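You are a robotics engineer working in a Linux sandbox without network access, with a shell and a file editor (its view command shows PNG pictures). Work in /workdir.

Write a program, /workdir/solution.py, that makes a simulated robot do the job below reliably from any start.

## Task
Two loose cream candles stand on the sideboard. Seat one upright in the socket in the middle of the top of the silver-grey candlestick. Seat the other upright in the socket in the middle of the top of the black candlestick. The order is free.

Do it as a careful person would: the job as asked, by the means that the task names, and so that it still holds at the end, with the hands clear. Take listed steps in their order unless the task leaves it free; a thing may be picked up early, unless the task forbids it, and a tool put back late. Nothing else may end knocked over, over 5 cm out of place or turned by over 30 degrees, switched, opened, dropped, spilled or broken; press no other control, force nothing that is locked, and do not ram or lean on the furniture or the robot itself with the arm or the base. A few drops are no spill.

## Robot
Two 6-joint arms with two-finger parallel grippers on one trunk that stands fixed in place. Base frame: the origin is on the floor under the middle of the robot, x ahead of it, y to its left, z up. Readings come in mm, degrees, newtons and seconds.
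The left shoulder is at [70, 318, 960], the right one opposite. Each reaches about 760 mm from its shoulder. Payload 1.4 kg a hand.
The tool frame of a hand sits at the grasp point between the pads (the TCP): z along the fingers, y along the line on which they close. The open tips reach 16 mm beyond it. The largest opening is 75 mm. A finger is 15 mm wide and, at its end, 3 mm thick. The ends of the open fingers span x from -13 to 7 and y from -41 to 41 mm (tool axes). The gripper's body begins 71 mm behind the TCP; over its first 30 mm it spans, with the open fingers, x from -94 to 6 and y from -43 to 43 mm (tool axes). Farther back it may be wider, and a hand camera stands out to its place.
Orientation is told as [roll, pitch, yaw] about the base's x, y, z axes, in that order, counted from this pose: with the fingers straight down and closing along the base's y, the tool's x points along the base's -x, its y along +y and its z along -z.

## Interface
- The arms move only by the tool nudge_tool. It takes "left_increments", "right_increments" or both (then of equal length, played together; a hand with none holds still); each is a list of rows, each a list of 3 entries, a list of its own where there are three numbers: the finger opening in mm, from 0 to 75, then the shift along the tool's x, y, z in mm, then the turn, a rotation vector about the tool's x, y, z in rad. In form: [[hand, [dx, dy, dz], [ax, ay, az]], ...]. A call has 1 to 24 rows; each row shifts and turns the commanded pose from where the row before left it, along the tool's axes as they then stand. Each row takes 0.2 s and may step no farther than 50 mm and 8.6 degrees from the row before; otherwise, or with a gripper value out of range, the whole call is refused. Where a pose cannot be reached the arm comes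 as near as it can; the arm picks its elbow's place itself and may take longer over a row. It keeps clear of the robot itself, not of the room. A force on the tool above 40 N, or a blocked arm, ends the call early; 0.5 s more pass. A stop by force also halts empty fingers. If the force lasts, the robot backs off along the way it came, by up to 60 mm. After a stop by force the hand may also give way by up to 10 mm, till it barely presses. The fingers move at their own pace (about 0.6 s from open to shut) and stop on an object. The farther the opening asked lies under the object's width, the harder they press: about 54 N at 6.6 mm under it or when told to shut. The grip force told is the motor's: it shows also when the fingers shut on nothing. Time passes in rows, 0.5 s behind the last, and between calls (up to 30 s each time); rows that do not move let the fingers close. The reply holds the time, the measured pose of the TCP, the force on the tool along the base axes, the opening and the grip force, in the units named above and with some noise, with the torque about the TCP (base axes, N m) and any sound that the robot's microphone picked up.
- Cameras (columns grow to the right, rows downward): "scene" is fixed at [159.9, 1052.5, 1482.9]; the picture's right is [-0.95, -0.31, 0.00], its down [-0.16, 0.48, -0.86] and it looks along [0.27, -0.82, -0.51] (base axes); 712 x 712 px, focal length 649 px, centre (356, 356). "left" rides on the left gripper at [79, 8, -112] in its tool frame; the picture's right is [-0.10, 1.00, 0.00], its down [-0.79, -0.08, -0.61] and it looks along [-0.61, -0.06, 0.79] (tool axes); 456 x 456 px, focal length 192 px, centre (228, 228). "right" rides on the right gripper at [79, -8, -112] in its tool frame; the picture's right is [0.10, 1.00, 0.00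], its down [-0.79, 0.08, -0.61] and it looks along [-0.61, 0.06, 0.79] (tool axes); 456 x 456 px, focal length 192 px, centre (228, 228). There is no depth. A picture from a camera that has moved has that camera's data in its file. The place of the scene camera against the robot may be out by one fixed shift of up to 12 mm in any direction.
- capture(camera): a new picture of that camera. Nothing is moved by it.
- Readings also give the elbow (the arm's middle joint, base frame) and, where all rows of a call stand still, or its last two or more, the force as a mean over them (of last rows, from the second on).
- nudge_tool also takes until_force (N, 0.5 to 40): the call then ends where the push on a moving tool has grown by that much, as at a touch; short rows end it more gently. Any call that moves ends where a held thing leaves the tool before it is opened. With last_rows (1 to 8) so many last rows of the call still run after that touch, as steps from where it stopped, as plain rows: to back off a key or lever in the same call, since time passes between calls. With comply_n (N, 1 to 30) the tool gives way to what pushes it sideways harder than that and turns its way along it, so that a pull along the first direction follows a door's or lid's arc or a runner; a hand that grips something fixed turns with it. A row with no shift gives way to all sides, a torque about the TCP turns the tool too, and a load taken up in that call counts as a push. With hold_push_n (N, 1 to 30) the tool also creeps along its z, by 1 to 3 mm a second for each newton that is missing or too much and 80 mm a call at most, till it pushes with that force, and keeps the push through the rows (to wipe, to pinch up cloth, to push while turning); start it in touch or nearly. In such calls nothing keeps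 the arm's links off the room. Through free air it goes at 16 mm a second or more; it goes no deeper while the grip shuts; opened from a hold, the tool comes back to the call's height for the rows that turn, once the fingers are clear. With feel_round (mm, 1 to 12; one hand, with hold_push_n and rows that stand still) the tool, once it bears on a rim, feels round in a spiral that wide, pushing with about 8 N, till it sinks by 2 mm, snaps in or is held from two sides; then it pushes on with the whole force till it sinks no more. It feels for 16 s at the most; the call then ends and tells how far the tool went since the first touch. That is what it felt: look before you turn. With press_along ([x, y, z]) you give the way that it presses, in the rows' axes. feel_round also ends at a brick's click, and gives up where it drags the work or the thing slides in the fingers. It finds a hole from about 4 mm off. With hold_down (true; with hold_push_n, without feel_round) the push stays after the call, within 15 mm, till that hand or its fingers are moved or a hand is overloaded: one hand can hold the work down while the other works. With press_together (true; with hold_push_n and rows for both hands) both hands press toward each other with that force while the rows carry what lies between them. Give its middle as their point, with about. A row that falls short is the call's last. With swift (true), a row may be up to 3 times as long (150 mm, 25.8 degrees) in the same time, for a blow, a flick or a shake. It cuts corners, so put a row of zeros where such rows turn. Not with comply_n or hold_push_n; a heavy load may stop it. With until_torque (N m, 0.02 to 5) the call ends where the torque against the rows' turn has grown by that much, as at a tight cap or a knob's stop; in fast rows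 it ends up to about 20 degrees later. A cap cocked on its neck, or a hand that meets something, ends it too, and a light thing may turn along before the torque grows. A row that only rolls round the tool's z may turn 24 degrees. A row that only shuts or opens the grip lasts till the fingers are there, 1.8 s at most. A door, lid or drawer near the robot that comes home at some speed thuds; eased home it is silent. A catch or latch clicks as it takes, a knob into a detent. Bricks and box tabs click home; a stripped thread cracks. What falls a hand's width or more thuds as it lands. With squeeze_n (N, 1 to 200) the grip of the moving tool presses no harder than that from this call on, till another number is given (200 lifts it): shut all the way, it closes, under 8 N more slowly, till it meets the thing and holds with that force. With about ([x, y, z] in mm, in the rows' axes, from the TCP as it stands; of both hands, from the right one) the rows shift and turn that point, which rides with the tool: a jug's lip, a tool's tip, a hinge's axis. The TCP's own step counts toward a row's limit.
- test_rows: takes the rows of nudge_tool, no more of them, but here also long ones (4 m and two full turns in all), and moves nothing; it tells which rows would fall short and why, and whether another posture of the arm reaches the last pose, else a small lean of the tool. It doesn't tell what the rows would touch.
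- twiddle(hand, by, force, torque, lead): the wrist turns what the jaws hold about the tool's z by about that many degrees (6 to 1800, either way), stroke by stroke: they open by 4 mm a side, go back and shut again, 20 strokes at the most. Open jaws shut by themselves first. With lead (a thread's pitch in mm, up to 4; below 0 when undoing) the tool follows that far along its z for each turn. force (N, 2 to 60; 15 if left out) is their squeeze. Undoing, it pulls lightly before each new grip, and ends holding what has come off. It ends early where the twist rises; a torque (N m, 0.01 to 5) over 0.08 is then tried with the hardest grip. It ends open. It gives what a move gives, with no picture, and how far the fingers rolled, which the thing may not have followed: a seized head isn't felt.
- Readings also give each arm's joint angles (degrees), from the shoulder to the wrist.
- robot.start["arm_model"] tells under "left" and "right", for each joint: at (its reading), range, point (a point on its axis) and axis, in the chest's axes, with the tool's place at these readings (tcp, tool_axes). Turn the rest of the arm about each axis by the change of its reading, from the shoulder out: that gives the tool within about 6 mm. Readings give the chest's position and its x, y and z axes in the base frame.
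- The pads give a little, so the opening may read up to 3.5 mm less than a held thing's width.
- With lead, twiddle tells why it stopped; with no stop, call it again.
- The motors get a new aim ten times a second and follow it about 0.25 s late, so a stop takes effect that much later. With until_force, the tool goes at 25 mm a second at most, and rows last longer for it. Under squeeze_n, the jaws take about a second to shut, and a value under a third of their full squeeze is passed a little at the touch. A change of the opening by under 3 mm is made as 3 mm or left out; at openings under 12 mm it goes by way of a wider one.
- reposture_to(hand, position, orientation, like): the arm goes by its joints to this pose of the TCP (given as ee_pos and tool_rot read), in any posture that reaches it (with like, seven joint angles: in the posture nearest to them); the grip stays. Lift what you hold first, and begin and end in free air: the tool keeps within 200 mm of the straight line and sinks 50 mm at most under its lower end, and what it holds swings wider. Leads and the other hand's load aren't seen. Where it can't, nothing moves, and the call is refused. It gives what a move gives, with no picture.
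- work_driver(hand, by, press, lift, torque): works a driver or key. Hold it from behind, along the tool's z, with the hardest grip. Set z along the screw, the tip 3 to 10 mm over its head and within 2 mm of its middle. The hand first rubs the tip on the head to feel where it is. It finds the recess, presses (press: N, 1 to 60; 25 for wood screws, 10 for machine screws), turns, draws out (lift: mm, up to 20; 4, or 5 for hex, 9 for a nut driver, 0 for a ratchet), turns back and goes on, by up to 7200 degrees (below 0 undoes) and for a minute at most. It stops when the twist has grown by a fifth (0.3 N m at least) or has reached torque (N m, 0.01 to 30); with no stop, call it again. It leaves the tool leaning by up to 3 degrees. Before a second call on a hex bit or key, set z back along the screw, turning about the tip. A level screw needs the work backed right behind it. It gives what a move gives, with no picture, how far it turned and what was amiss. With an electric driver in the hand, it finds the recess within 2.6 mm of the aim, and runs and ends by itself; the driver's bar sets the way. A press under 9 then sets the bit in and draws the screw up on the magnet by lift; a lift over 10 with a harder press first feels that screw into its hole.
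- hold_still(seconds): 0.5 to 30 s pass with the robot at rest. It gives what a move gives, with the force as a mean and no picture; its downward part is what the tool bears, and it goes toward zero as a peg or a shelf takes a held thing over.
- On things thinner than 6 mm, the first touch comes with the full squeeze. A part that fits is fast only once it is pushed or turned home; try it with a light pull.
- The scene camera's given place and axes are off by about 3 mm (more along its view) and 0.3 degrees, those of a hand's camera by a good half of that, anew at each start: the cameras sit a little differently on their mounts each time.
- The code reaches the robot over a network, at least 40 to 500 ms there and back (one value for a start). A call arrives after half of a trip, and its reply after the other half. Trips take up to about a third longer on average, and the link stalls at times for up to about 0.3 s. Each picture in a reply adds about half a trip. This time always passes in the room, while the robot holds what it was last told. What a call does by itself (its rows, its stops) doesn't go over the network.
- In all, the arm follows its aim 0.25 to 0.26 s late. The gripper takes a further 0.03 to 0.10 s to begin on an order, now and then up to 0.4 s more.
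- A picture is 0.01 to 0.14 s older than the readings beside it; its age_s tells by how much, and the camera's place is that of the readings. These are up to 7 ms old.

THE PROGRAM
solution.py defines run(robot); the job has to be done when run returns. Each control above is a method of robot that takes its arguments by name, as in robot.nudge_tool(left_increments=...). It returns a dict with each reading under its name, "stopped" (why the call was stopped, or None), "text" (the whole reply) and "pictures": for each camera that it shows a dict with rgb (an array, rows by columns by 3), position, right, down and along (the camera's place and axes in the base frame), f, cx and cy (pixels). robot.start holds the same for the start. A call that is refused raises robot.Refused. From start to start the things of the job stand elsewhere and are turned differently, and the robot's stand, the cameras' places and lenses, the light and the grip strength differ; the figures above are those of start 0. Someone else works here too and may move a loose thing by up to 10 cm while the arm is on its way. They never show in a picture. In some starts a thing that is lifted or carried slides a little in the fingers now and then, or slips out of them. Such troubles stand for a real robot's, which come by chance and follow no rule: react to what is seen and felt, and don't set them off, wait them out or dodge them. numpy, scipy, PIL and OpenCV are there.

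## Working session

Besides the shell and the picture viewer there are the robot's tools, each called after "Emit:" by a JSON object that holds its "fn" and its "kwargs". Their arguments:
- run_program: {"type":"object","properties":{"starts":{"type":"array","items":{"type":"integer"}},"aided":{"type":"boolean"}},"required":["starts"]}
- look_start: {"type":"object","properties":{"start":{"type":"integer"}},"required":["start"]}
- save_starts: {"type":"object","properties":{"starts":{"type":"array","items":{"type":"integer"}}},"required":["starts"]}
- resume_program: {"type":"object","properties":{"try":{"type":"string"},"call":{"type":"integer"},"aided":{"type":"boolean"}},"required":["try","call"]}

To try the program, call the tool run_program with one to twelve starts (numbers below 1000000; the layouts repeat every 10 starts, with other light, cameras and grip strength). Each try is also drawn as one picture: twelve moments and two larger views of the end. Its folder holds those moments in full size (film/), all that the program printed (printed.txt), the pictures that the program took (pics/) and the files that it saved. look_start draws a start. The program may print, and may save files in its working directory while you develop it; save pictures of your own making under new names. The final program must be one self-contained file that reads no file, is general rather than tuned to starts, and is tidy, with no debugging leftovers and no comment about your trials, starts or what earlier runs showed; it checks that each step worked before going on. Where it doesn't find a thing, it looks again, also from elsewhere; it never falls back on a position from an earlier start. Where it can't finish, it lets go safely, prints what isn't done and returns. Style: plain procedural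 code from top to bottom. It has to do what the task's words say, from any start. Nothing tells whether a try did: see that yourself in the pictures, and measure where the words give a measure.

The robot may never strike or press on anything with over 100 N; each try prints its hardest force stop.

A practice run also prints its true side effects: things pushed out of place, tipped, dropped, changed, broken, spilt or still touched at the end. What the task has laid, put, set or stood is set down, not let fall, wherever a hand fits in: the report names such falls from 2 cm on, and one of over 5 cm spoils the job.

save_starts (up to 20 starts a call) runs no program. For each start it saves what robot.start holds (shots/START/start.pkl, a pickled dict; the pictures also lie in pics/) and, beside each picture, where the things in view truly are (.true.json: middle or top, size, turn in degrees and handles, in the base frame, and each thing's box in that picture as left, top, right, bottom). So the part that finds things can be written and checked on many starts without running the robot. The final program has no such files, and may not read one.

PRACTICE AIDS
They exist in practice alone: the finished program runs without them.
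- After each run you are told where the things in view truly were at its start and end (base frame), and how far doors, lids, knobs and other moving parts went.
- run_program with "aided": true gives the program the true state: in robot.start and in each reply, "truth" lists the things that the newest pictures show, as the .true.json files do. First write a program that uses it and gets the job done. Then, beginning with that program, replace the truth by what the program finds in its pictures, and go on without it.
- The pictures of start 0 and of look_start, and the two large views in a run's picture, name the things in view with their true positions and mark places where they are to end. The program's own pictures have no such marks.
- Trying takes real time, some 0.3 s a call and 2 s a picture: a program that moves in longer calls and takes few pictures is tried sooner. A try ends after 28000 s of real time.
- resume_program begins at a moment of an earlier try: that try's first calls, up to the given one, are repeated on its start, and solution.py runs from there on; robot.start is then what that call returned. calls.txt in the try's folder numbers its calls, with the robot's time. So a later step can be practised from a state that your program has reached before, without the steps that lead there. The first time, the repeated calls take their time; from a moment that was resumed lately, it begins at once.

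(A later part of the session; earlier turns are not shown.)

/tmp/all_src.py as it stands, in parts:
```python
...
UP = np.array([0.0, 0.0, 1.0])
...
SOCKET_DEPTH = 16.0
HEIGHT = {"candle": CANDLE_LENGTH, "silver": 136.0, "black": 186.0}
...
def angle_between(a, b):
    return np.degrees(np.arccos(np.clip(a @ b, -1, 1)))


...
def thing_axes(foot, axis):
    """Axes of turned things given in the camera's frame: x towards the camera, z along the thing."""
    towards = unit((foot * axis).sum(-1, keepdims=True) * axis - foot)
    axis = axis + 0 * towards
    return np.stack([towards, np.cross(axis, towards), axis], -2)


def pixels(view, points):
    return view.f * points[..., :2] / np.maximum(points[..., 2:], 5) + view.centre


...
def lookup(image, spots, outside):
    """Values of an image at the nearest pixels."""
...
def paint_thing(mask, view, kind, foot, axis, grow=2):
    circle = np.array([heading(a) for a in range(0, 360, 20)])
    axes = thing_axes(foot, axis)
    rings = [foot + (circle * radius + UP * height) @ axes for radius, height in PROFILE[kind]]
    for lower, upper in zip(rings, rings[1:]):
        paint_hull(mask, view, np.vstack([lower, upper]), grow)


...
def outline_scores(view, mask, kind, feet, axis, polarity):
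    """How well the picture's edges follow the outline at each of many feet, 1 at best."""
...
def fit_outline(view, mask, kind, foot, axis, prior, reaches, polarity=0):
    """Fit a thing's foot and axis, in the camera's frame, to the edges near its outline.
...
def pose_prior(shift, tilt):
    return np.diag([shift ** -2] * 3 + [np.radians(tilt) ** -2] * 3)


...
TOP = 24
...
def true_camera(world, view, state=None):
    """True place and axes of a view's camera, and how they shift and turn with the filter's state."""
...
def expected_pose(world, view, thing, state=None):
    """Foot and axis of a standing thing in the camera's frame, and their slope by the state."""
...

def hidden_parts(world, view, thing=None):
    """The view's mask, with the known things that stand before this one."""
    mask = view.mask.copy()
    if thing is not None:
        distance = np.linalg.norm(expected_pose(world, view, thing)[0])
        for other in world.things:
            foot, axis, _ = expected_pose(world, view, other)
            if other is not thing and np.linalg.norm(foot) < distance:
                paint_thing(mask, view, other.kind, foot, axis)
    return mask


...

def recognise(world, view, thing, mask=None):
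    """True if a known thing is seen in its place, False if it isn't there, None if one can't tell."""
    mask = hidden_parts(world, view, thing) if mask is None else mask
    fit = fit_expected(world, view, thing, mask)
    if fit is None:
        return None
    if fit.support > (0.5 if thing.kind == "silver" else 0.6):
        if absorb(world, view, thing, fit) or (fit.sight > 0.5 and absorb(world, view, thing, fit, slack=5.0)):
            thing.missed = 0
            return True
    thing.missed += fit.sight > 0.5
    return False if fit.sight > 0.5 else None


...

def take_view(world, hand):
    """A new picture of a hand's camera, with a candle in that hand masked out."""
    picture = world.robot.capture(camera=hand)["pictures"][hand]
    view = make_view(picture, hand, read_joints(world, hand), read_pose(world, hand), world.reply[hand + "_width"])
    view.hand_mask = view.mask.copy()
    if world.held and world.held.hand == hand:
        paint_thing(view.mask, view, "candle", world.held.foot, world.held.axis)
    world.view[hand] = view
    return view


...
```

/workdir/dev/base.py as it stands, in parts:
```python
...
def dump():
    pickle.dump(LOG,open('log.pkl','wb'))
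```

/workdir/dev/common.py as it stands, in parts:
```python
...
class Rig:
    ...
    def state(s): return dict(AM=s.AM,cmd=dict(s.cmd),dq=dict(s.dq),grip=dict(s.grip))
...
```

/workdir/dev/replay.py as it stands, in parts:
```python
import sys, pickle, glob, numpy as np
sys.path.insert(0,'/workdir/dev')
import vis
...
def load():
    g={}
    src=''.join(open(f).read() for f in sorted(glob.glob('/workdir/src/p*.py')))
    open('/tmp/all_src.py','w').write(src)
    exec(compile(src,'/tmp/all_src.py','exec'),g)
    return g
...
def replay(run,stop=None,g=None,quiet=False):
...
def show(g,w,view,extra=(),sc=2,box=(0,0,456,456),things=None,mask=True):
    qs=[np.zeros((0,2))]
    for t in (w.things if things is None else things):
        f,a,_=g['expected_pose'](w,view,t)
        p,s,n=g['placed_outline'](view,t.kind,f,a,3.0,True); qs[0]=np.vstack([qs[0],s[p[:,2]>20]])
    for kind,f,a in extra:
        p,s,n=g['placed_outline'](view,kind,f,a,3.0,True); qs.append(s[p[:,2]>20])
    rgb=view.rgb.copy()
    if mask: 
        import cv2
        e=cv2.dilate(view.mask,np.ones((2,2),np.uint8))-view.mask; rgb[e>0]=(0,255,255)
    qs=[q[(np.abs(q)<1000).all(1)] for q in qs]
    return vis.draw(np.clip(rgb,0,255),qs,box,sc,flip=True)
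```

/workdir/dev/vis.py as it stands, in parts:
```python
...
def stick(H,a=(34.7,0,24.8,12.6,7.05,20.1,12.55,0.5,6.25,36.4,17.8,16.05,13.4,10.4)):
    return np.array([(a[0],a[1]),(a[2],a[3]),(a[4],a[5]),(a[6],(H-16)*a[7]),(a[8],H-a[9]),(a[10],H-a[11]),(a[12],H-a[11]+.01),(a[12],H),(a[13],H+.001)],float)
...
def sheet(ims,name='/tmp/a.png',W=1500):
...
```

View /tmp/a.png

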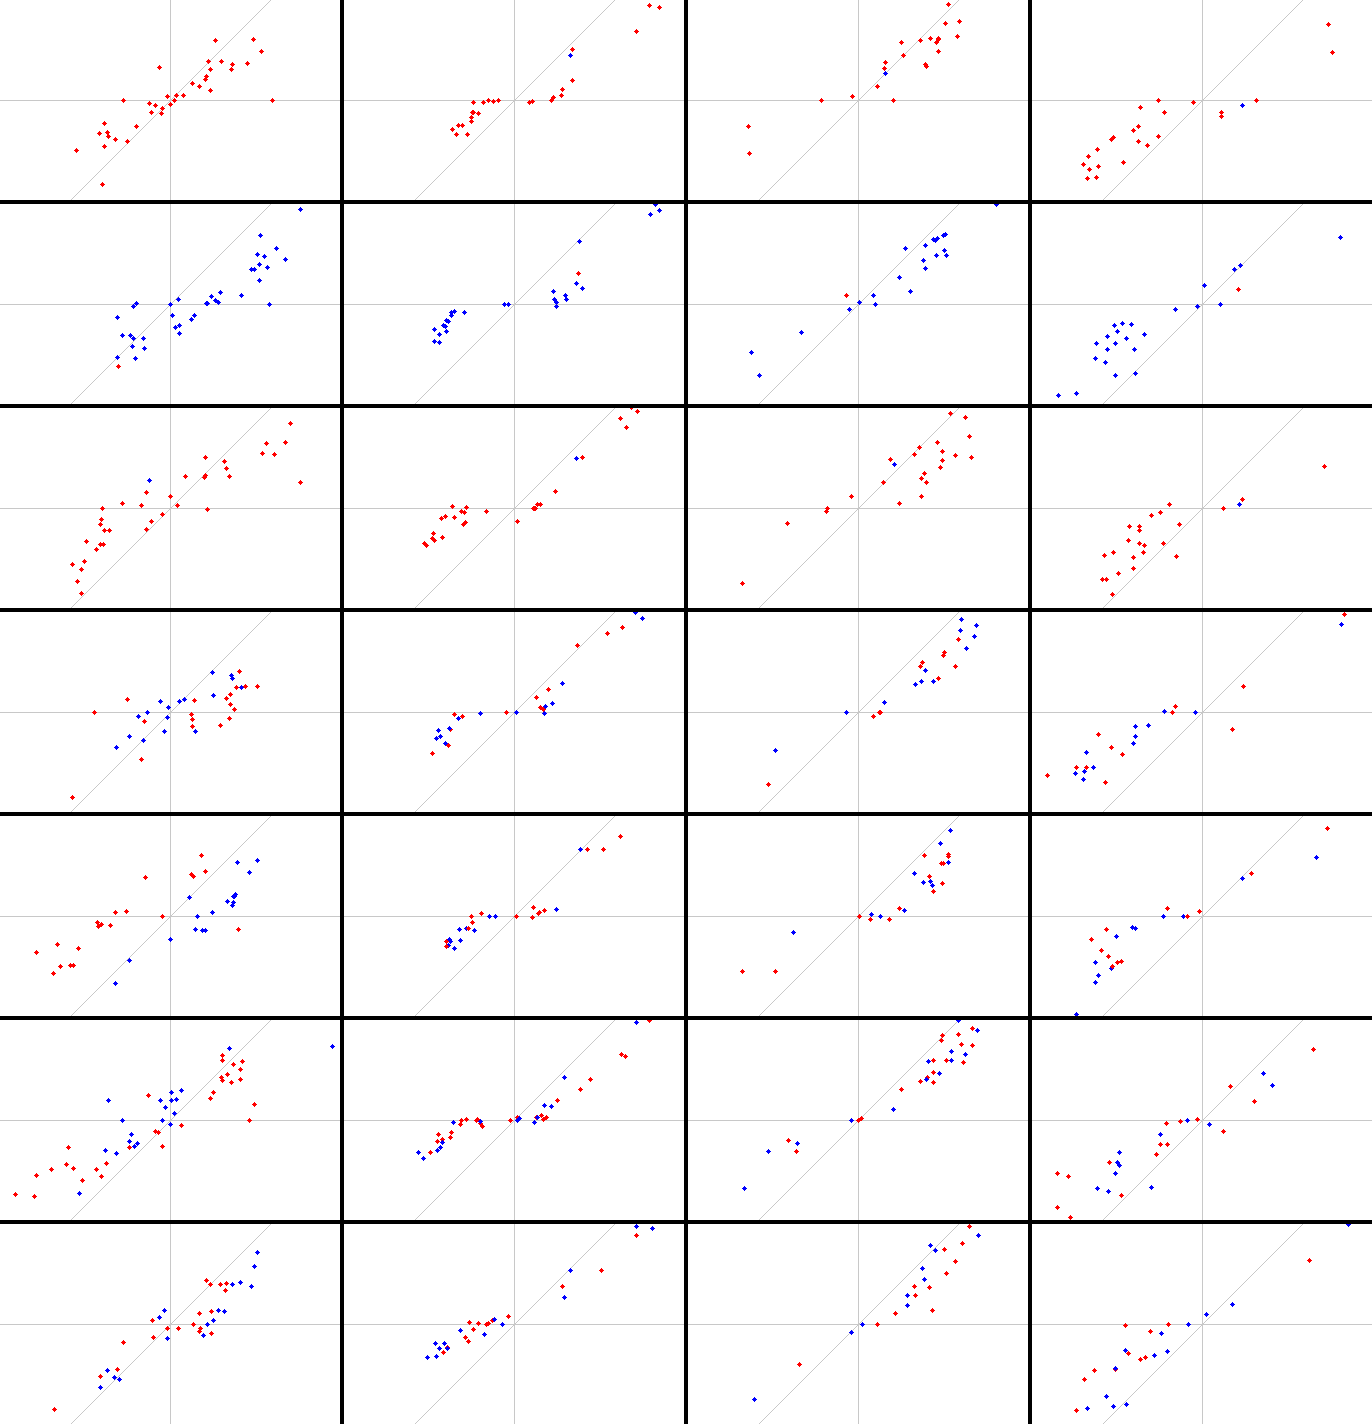

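```bash
cd /workdir && cp -r src /tmp/src013 && cat > /tmp/new1.py <<'E'
def fit_candle(view, mask, foot, axis, pivot, hinge, slide, across, swing):
    """Fit a candle that may have slid along its axis, shifted across it and swung about a hinge through a pivot."""
    shifts = np.arange(-3, 3.01, 0.1) * slide
    scores = outline_scores(view, mask, "candle", foot + shifts[:, None] * axis, axis, 0)
    start = foot + axis * shifts[np.argmax(scores - 0.006 * (shifts / slide) ** 2)]
    modes = [np.r_[axis * slide, 0, 0, 0], np.radians(swing) * np.r_[np.cross(hinge, foot - pivot), hinge],
             np.radians(across) * np.r_[0, 0, 0, np.cross(hinge, axis)]]
    cov = sum(np.outer(mode, mode) for mode in modes) + np.linalg.inv(pose_prior(across, 0.1))
    return fit_outline(view, mask, "candle", start, axis, np.linalg.inv(cov), (4, 3, 2, 1.5, 1.5))

def candle_in_socket(world, view, stick, mask):
    foot, axis, _ = expected_pose(world, view, stick)
    mask = mask.copy()
    paint_thing(mask, view, stick.kind, foot, axis, 1)
    floor = foot + axis * (HEIGHT[stick.kind] - SOCKET_DEPTH)
    fit = fit_candle(view, mask, floor, axis, floor, thing_axes(foot, axis)[1], 4.0, 1.0, 2.0)
    if fit is None: return None
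    return fit.sight, fit.support, (fit.foot-floor)@axis, angle_between(fit.axis,axis), np.linalg.norm(floor)

def find_plants(world, views):
    """Columns (x, y, radius, top) around whatever is strongly coloured in all views of its place."""
    grid = np.mgrid[250:850:12, -750:750:12, 15:400:12].reshape(3, -1).T + UP * world.state[TOP]
    votes = []
    for view in views:
        place, camera, _ = true_camera(world, view)
        points = (grid - place) @ camera
        chroma = np.ptp(view.rgb, axis=2)
        coloured = cv2.dilate((chroma > 8 + 0.25 * view.rgb.max(2)).astype(np.uint8), np.ones((7, 7)))
        votes.append(lookup(np.where(view.mask, 0, 2 * coloured.astype(int) - 1), pixels(view, points), 0) * (points[:, 2] > 30))
    hits, misses = np.sum(np.array(votes) > 0, 0), np.sum(np.array(votes) < 0, 0)
    solid = grid[(hits >= 3) & (misses <= hits // 4)]
    cells = np.rint(solid[:, :2] / 24) * 24
    return np.array([(*cell, 18, solid[(cells == cell).all(1), 2].max() + 8) for cell in np.unique(cells, axis=0)]).reshape(-1, 4)
E
cat > /tmp/t9.py <<'E'
import sys,time; sys.path.insert(0,'/workdir/dev')
from replay import *
import cv2
from multiprocessing import Pool
def one(s):
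    g=load(); exec(open('/tmp/new1.py').read(),g)
    out=[]; views=[]; other=[]
    st=g['study']; res={}
    def study(w,v,wanted):
        r=st(w,v,wanted); views.append(v)
        if len(views)==8: t=time.time(); res['p']=g['find_plants'](w,views); res['t']=time.time()-t
        if not wanted: other.extend(r.values())
        for t in w.things:
            if t.kind!='candle' and r.get(t.index): 
                c=g['candle_in_socket'](w,v,t,g['hidden_parts'](w,v,t))
                if c: out.append((t.filled,*c))
        return r
    g['study']=study
    tv=g['take_view']
    def take_view(w,h):
        v=tv(w,h)
        if not w.held:
            for t in w.things:
                if t.filled and np.linalg.norm(g['expected_pose'](w,v,t)[0]+g['expected_pose'](w,v,t)[1]*150)<230:
                    g['recognise'](w,v,t)
                    c=g['candle_in_socket'](w,v,t,g['hidden_parts'](w,v,t))
                    if c: out.append((t.filled,*c))
        return v
    g['take_view']=take_view
    g,w,log=replay('013_start%d'%s,None,g,True)
    return out,res,other
with Pool(5) as p: R=p.map(one,range(60,70))
A=np.array(sum([r[0] for r in R],[]))
np.set_printoptions(precision=2)
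print('filled');print(A[A[:,0]==1][:,1:])
E=A[(A[:,0]==0)&(A[:,1]>.4)]; print('empty',len(E),np.sort(E[:,2])[-12:])
print([ (r[2].count(True),r[2].count(False),r[2].count(None)) for r in R])
ims=[]
orch=[(561,-270),(462,-426),(561,-295),(463,-426),(561,-348),(511,-514),(561,-363),(611,-333),(561,-468),(513,-426)]
for r,o in zip(R,orch):
    im=np.full((220,480,3),255,np.uint8); P=lambda x,y:(int(240-y*.3),int(270-x*.3))
    for x,y,rad,top in r[1]['p']: cv2.circle(im,P(x,y),5,(int(np.clip((top-880)*.7,0,255)),120,0),-1)
    cv2.circle(im,P(*o),32,(0,0,255),1); ims.append(im); print(len(r[1]['p']),round(r[1]['t'],2),end='; ')
vis.sheet(ims)
E
nproc; python3 /tmp/t9.py
```

```text
2
diverged at 64 capture nudge_tool
Setback the left hand did not get where it was sent
filled
[[  0.7    0.97   1.22   0.05 195.36]
 [  0.65   1.     0.59   0.53 192.56]
 [  0.65   0.99   0.48   0.25 193.6 ]
 [  0.71   0.98   1.01   0.47 194.26]
 [  0.65   1.     0.52   1.58 198.44]
 [  0.67   1.     0.68   2.81 198.59]
 [  0.66   1.     0.89   0.69 193.16]
 [  0.35   1.     0.5    0.35 275.31]
 [  0.66   1.     0.63   1.2  196.62]
 [  0.67   1.     0.7    1.43 189.82]
 [  0.62   1.    -0.4    0.32 497.26]
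 [  0.48   0.95 -15.74   0.15 467.17]
 [  0.36   1.     1.62   0.3  466.77]
 [  0.65   1.    -1.22   0.19 598.32]
 [  0.6    0.92  -0.38   0.22 507.69]
 [  0.65   0.99   0.41   1.27 198.03]
 [  0.66   0.99   0.39   1.44 196.14]
 [  0.69   0.98   0.03   0.54 198.07]
 [  0.65   0.96  -0.17   0.37 191.44]
 [  0.65   1.    -0.34   0.31 520.46]
 [  0.56   1.     0.22   0.24 496.85]
 [  0.51   1.     0.12   0.29 499.27]
 [  0.58   1.    -1.1    0.08 877.08]
 [  0.58   0.93  -0.32   0.24 794.7 ]
 [  0.62   0.94   0.23   0.07 763.33]
 [  0.58   0.86   1.94   0.01 880.22]
 [  0.54   1.    -0.96   0.27 794.47]
 [  0.62   1.    -0.14   0.36 763.13]
 [  0.58   1.    -1.2    0.09 878.85]
 [  0.58   1.    -0.95   0.12 794.25]
 [  0.62   0.94  -0.04   0.07 762.17]
 [  0.58   0.86   0.44   0.4  879.04]
 [  0.54   1.    -0.7    0.38 792.98]
 [  0.62   0.94   0.17   0.04 763.13]
 [  0.67   1.     0.64   0.99 197.97]
 [  0.67   1.     0.44   0.48 459.27]
 [  0.62   1.     0.83   0.38 436.94]
 [  0.65   1.     0.26   1.29 190.66]]
empty 136 [0.4  0.41 0.41 0.45 0.47 0.5  0.53 0.56 0.59 0.63 0.64 0.67]
[(8, 0, 9), (13, 0, 5), (17, 1, 6), (13, 0, 1), (9, 0, 5), (21, 0, 0), (13, 0, 1), (13, 0, 4), (10, 0, 2), (15, 0, 3)]
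41 1.47; 45 1.79; 41 2.25; 31 1.77; 26 2.09; 25 1.94; 26 2.1; 25 1.49; 27 2.17; 36 1.2; 
```

View /tmp/a.png

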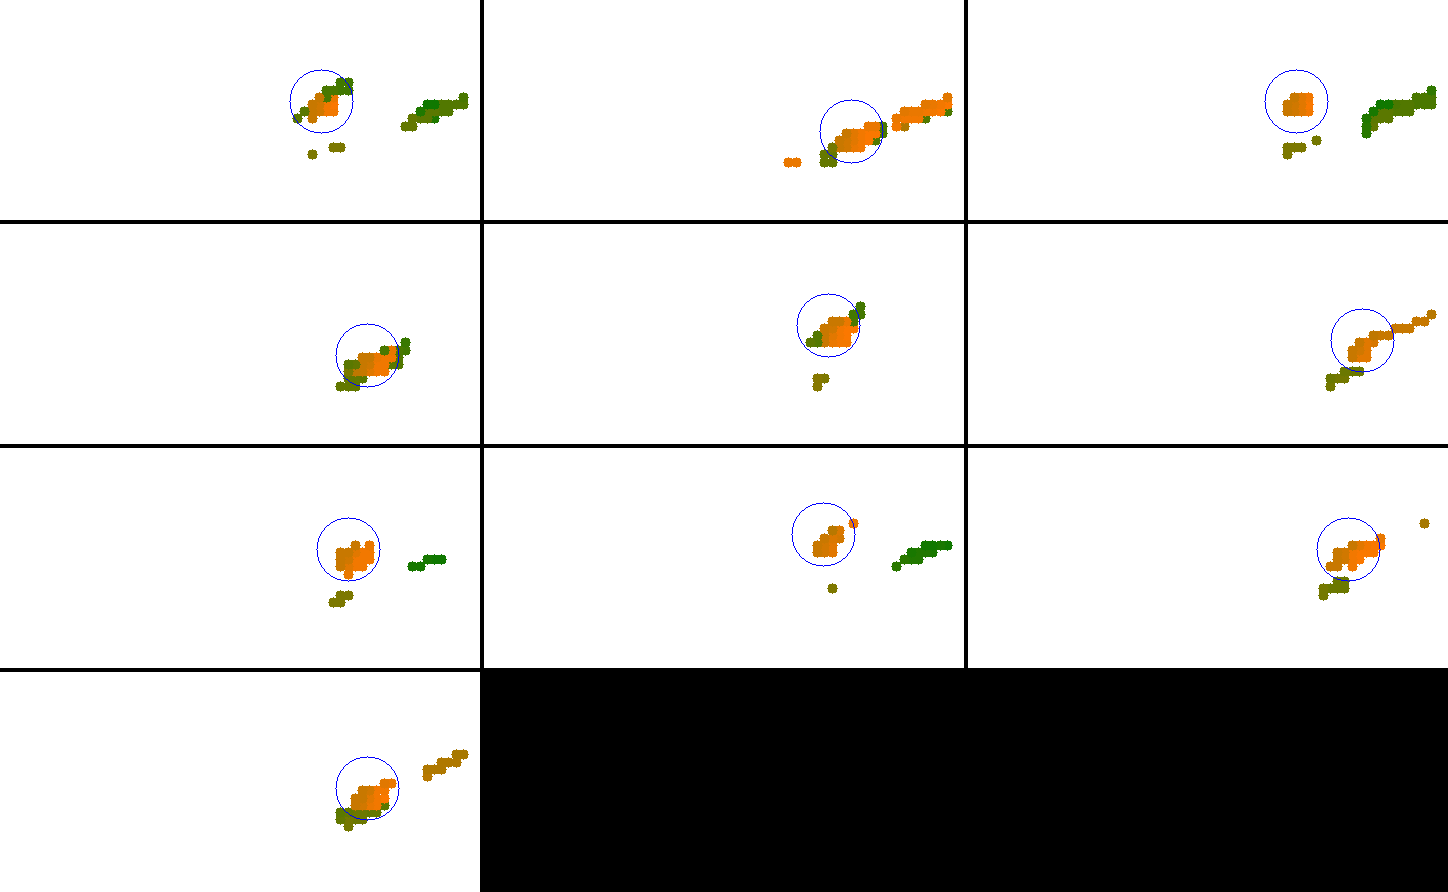

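```bash
cd /workdir && cat > /tmp/t10.py <<'E'
import sys,time; sys.path.insert(0,'/workdir/dev')
from replay import *
out=[]
for s in range(60,70):
    g=load(); views=[]; st=g['study']
    def study(w,v,wanted):
        r=st(w,v,wanted); views.append(v); return r
    g['study']=study
    g,w,log=replay('013_start%d'%s,22,g,True)
    out.append((w,views[:8]))
    del w.robot
pickle.dump(out,open('/tmp/surv.pkl','wb'))
E
python3 /tmp/t10.py; cat > /tmp/new2.py <<'E'
def find_plants(world, views):
    """Columns (x, y, radius, top) around the places that are green, or yellow, in all views that show them."""
    grid = np.mgrid[250:850:12, -750:750:12, 15:400:12].reshape(3, -1).T + UP * world.state[TOP]
    votes = []
    for view in views:
        place, camera, _ = true_camera(world, view)
        points = (grid - place) @ camera
        red, green, blue = view.rgb.transpose(2, 0, 1)
        coloured = np.dstack([green > 1.15 * np.maximum(red, blue) + 2, np.minimum(red, green) > 1.8 * blue + 15])
        vote = (2 * cv2.dilate(coloured.astype(np.uint8), np.ones((7, 7))).astype(np.int8) - 1) * (view.mask == 0)[..., None]
        votes.append(lookup(vote, pixels(view, points), 0) * (points[:, 2:] > 30))
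    votes, left = np.array(votes), np.array([view.hand == "left" for view in views])
    hits = votes > 0
    solid = grid[(hits[left].any(0) & hits[~left].any(0) & (hits.sum(0) >= 3 + 2 * (votes < 0).sum(0))).any(1)]
    cells = np.rint(solid[:, :2] / 24) * 24
    return np.array([(*cell, 18, solid[(cells == cell).all(1), 2].max() + 8) for cell in np.unique(cells, axis=0)]).reshape(-1, 4)
E
cat > /tmp/t11.py <<'E'
import sys,time; sys.path.insert(0,'/workdir/dev')
from replay import *
import cv2
g=load(); exec(open('/tmp/new2.py').read(),g)
ims=[]
orch=[(561,-270),(462,-426),(561,-295),(463,-426),(561,-348),(511,-514),(561,-363),(611,-333),(561,-468),(513,-426)]
for (w,views),o in zip(pickle.load(open('/tmp/surv.pkl','rb')),orch):
    t=time.time(); p=g['find_plants'](w,views)
    im=np.full((220,480,3),255,np.uint8); P=lambda x,y:(int(240-y*.3),int(270-x*.3))
    for x,y,rad,top in p: cv2.circle(im,P(x,y),5,(int(np.clip((top-880)*.7,0,255)),120,0),-1)
    cv2.circle(im,P(*o),32,(0,0,255),1); ims.append(im); print(len(p),round(time.time()-t,2),end='; ')
vis.sheet(ims)
E
python3 /tmp/t11.py
```

```text
68 0.1; 61 0.09; 75 0.09; 61 0.09; 49 0.09; 35 0.09; 39 0.09; 63 0.09; 51 0.09; 68 0.1; 
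```

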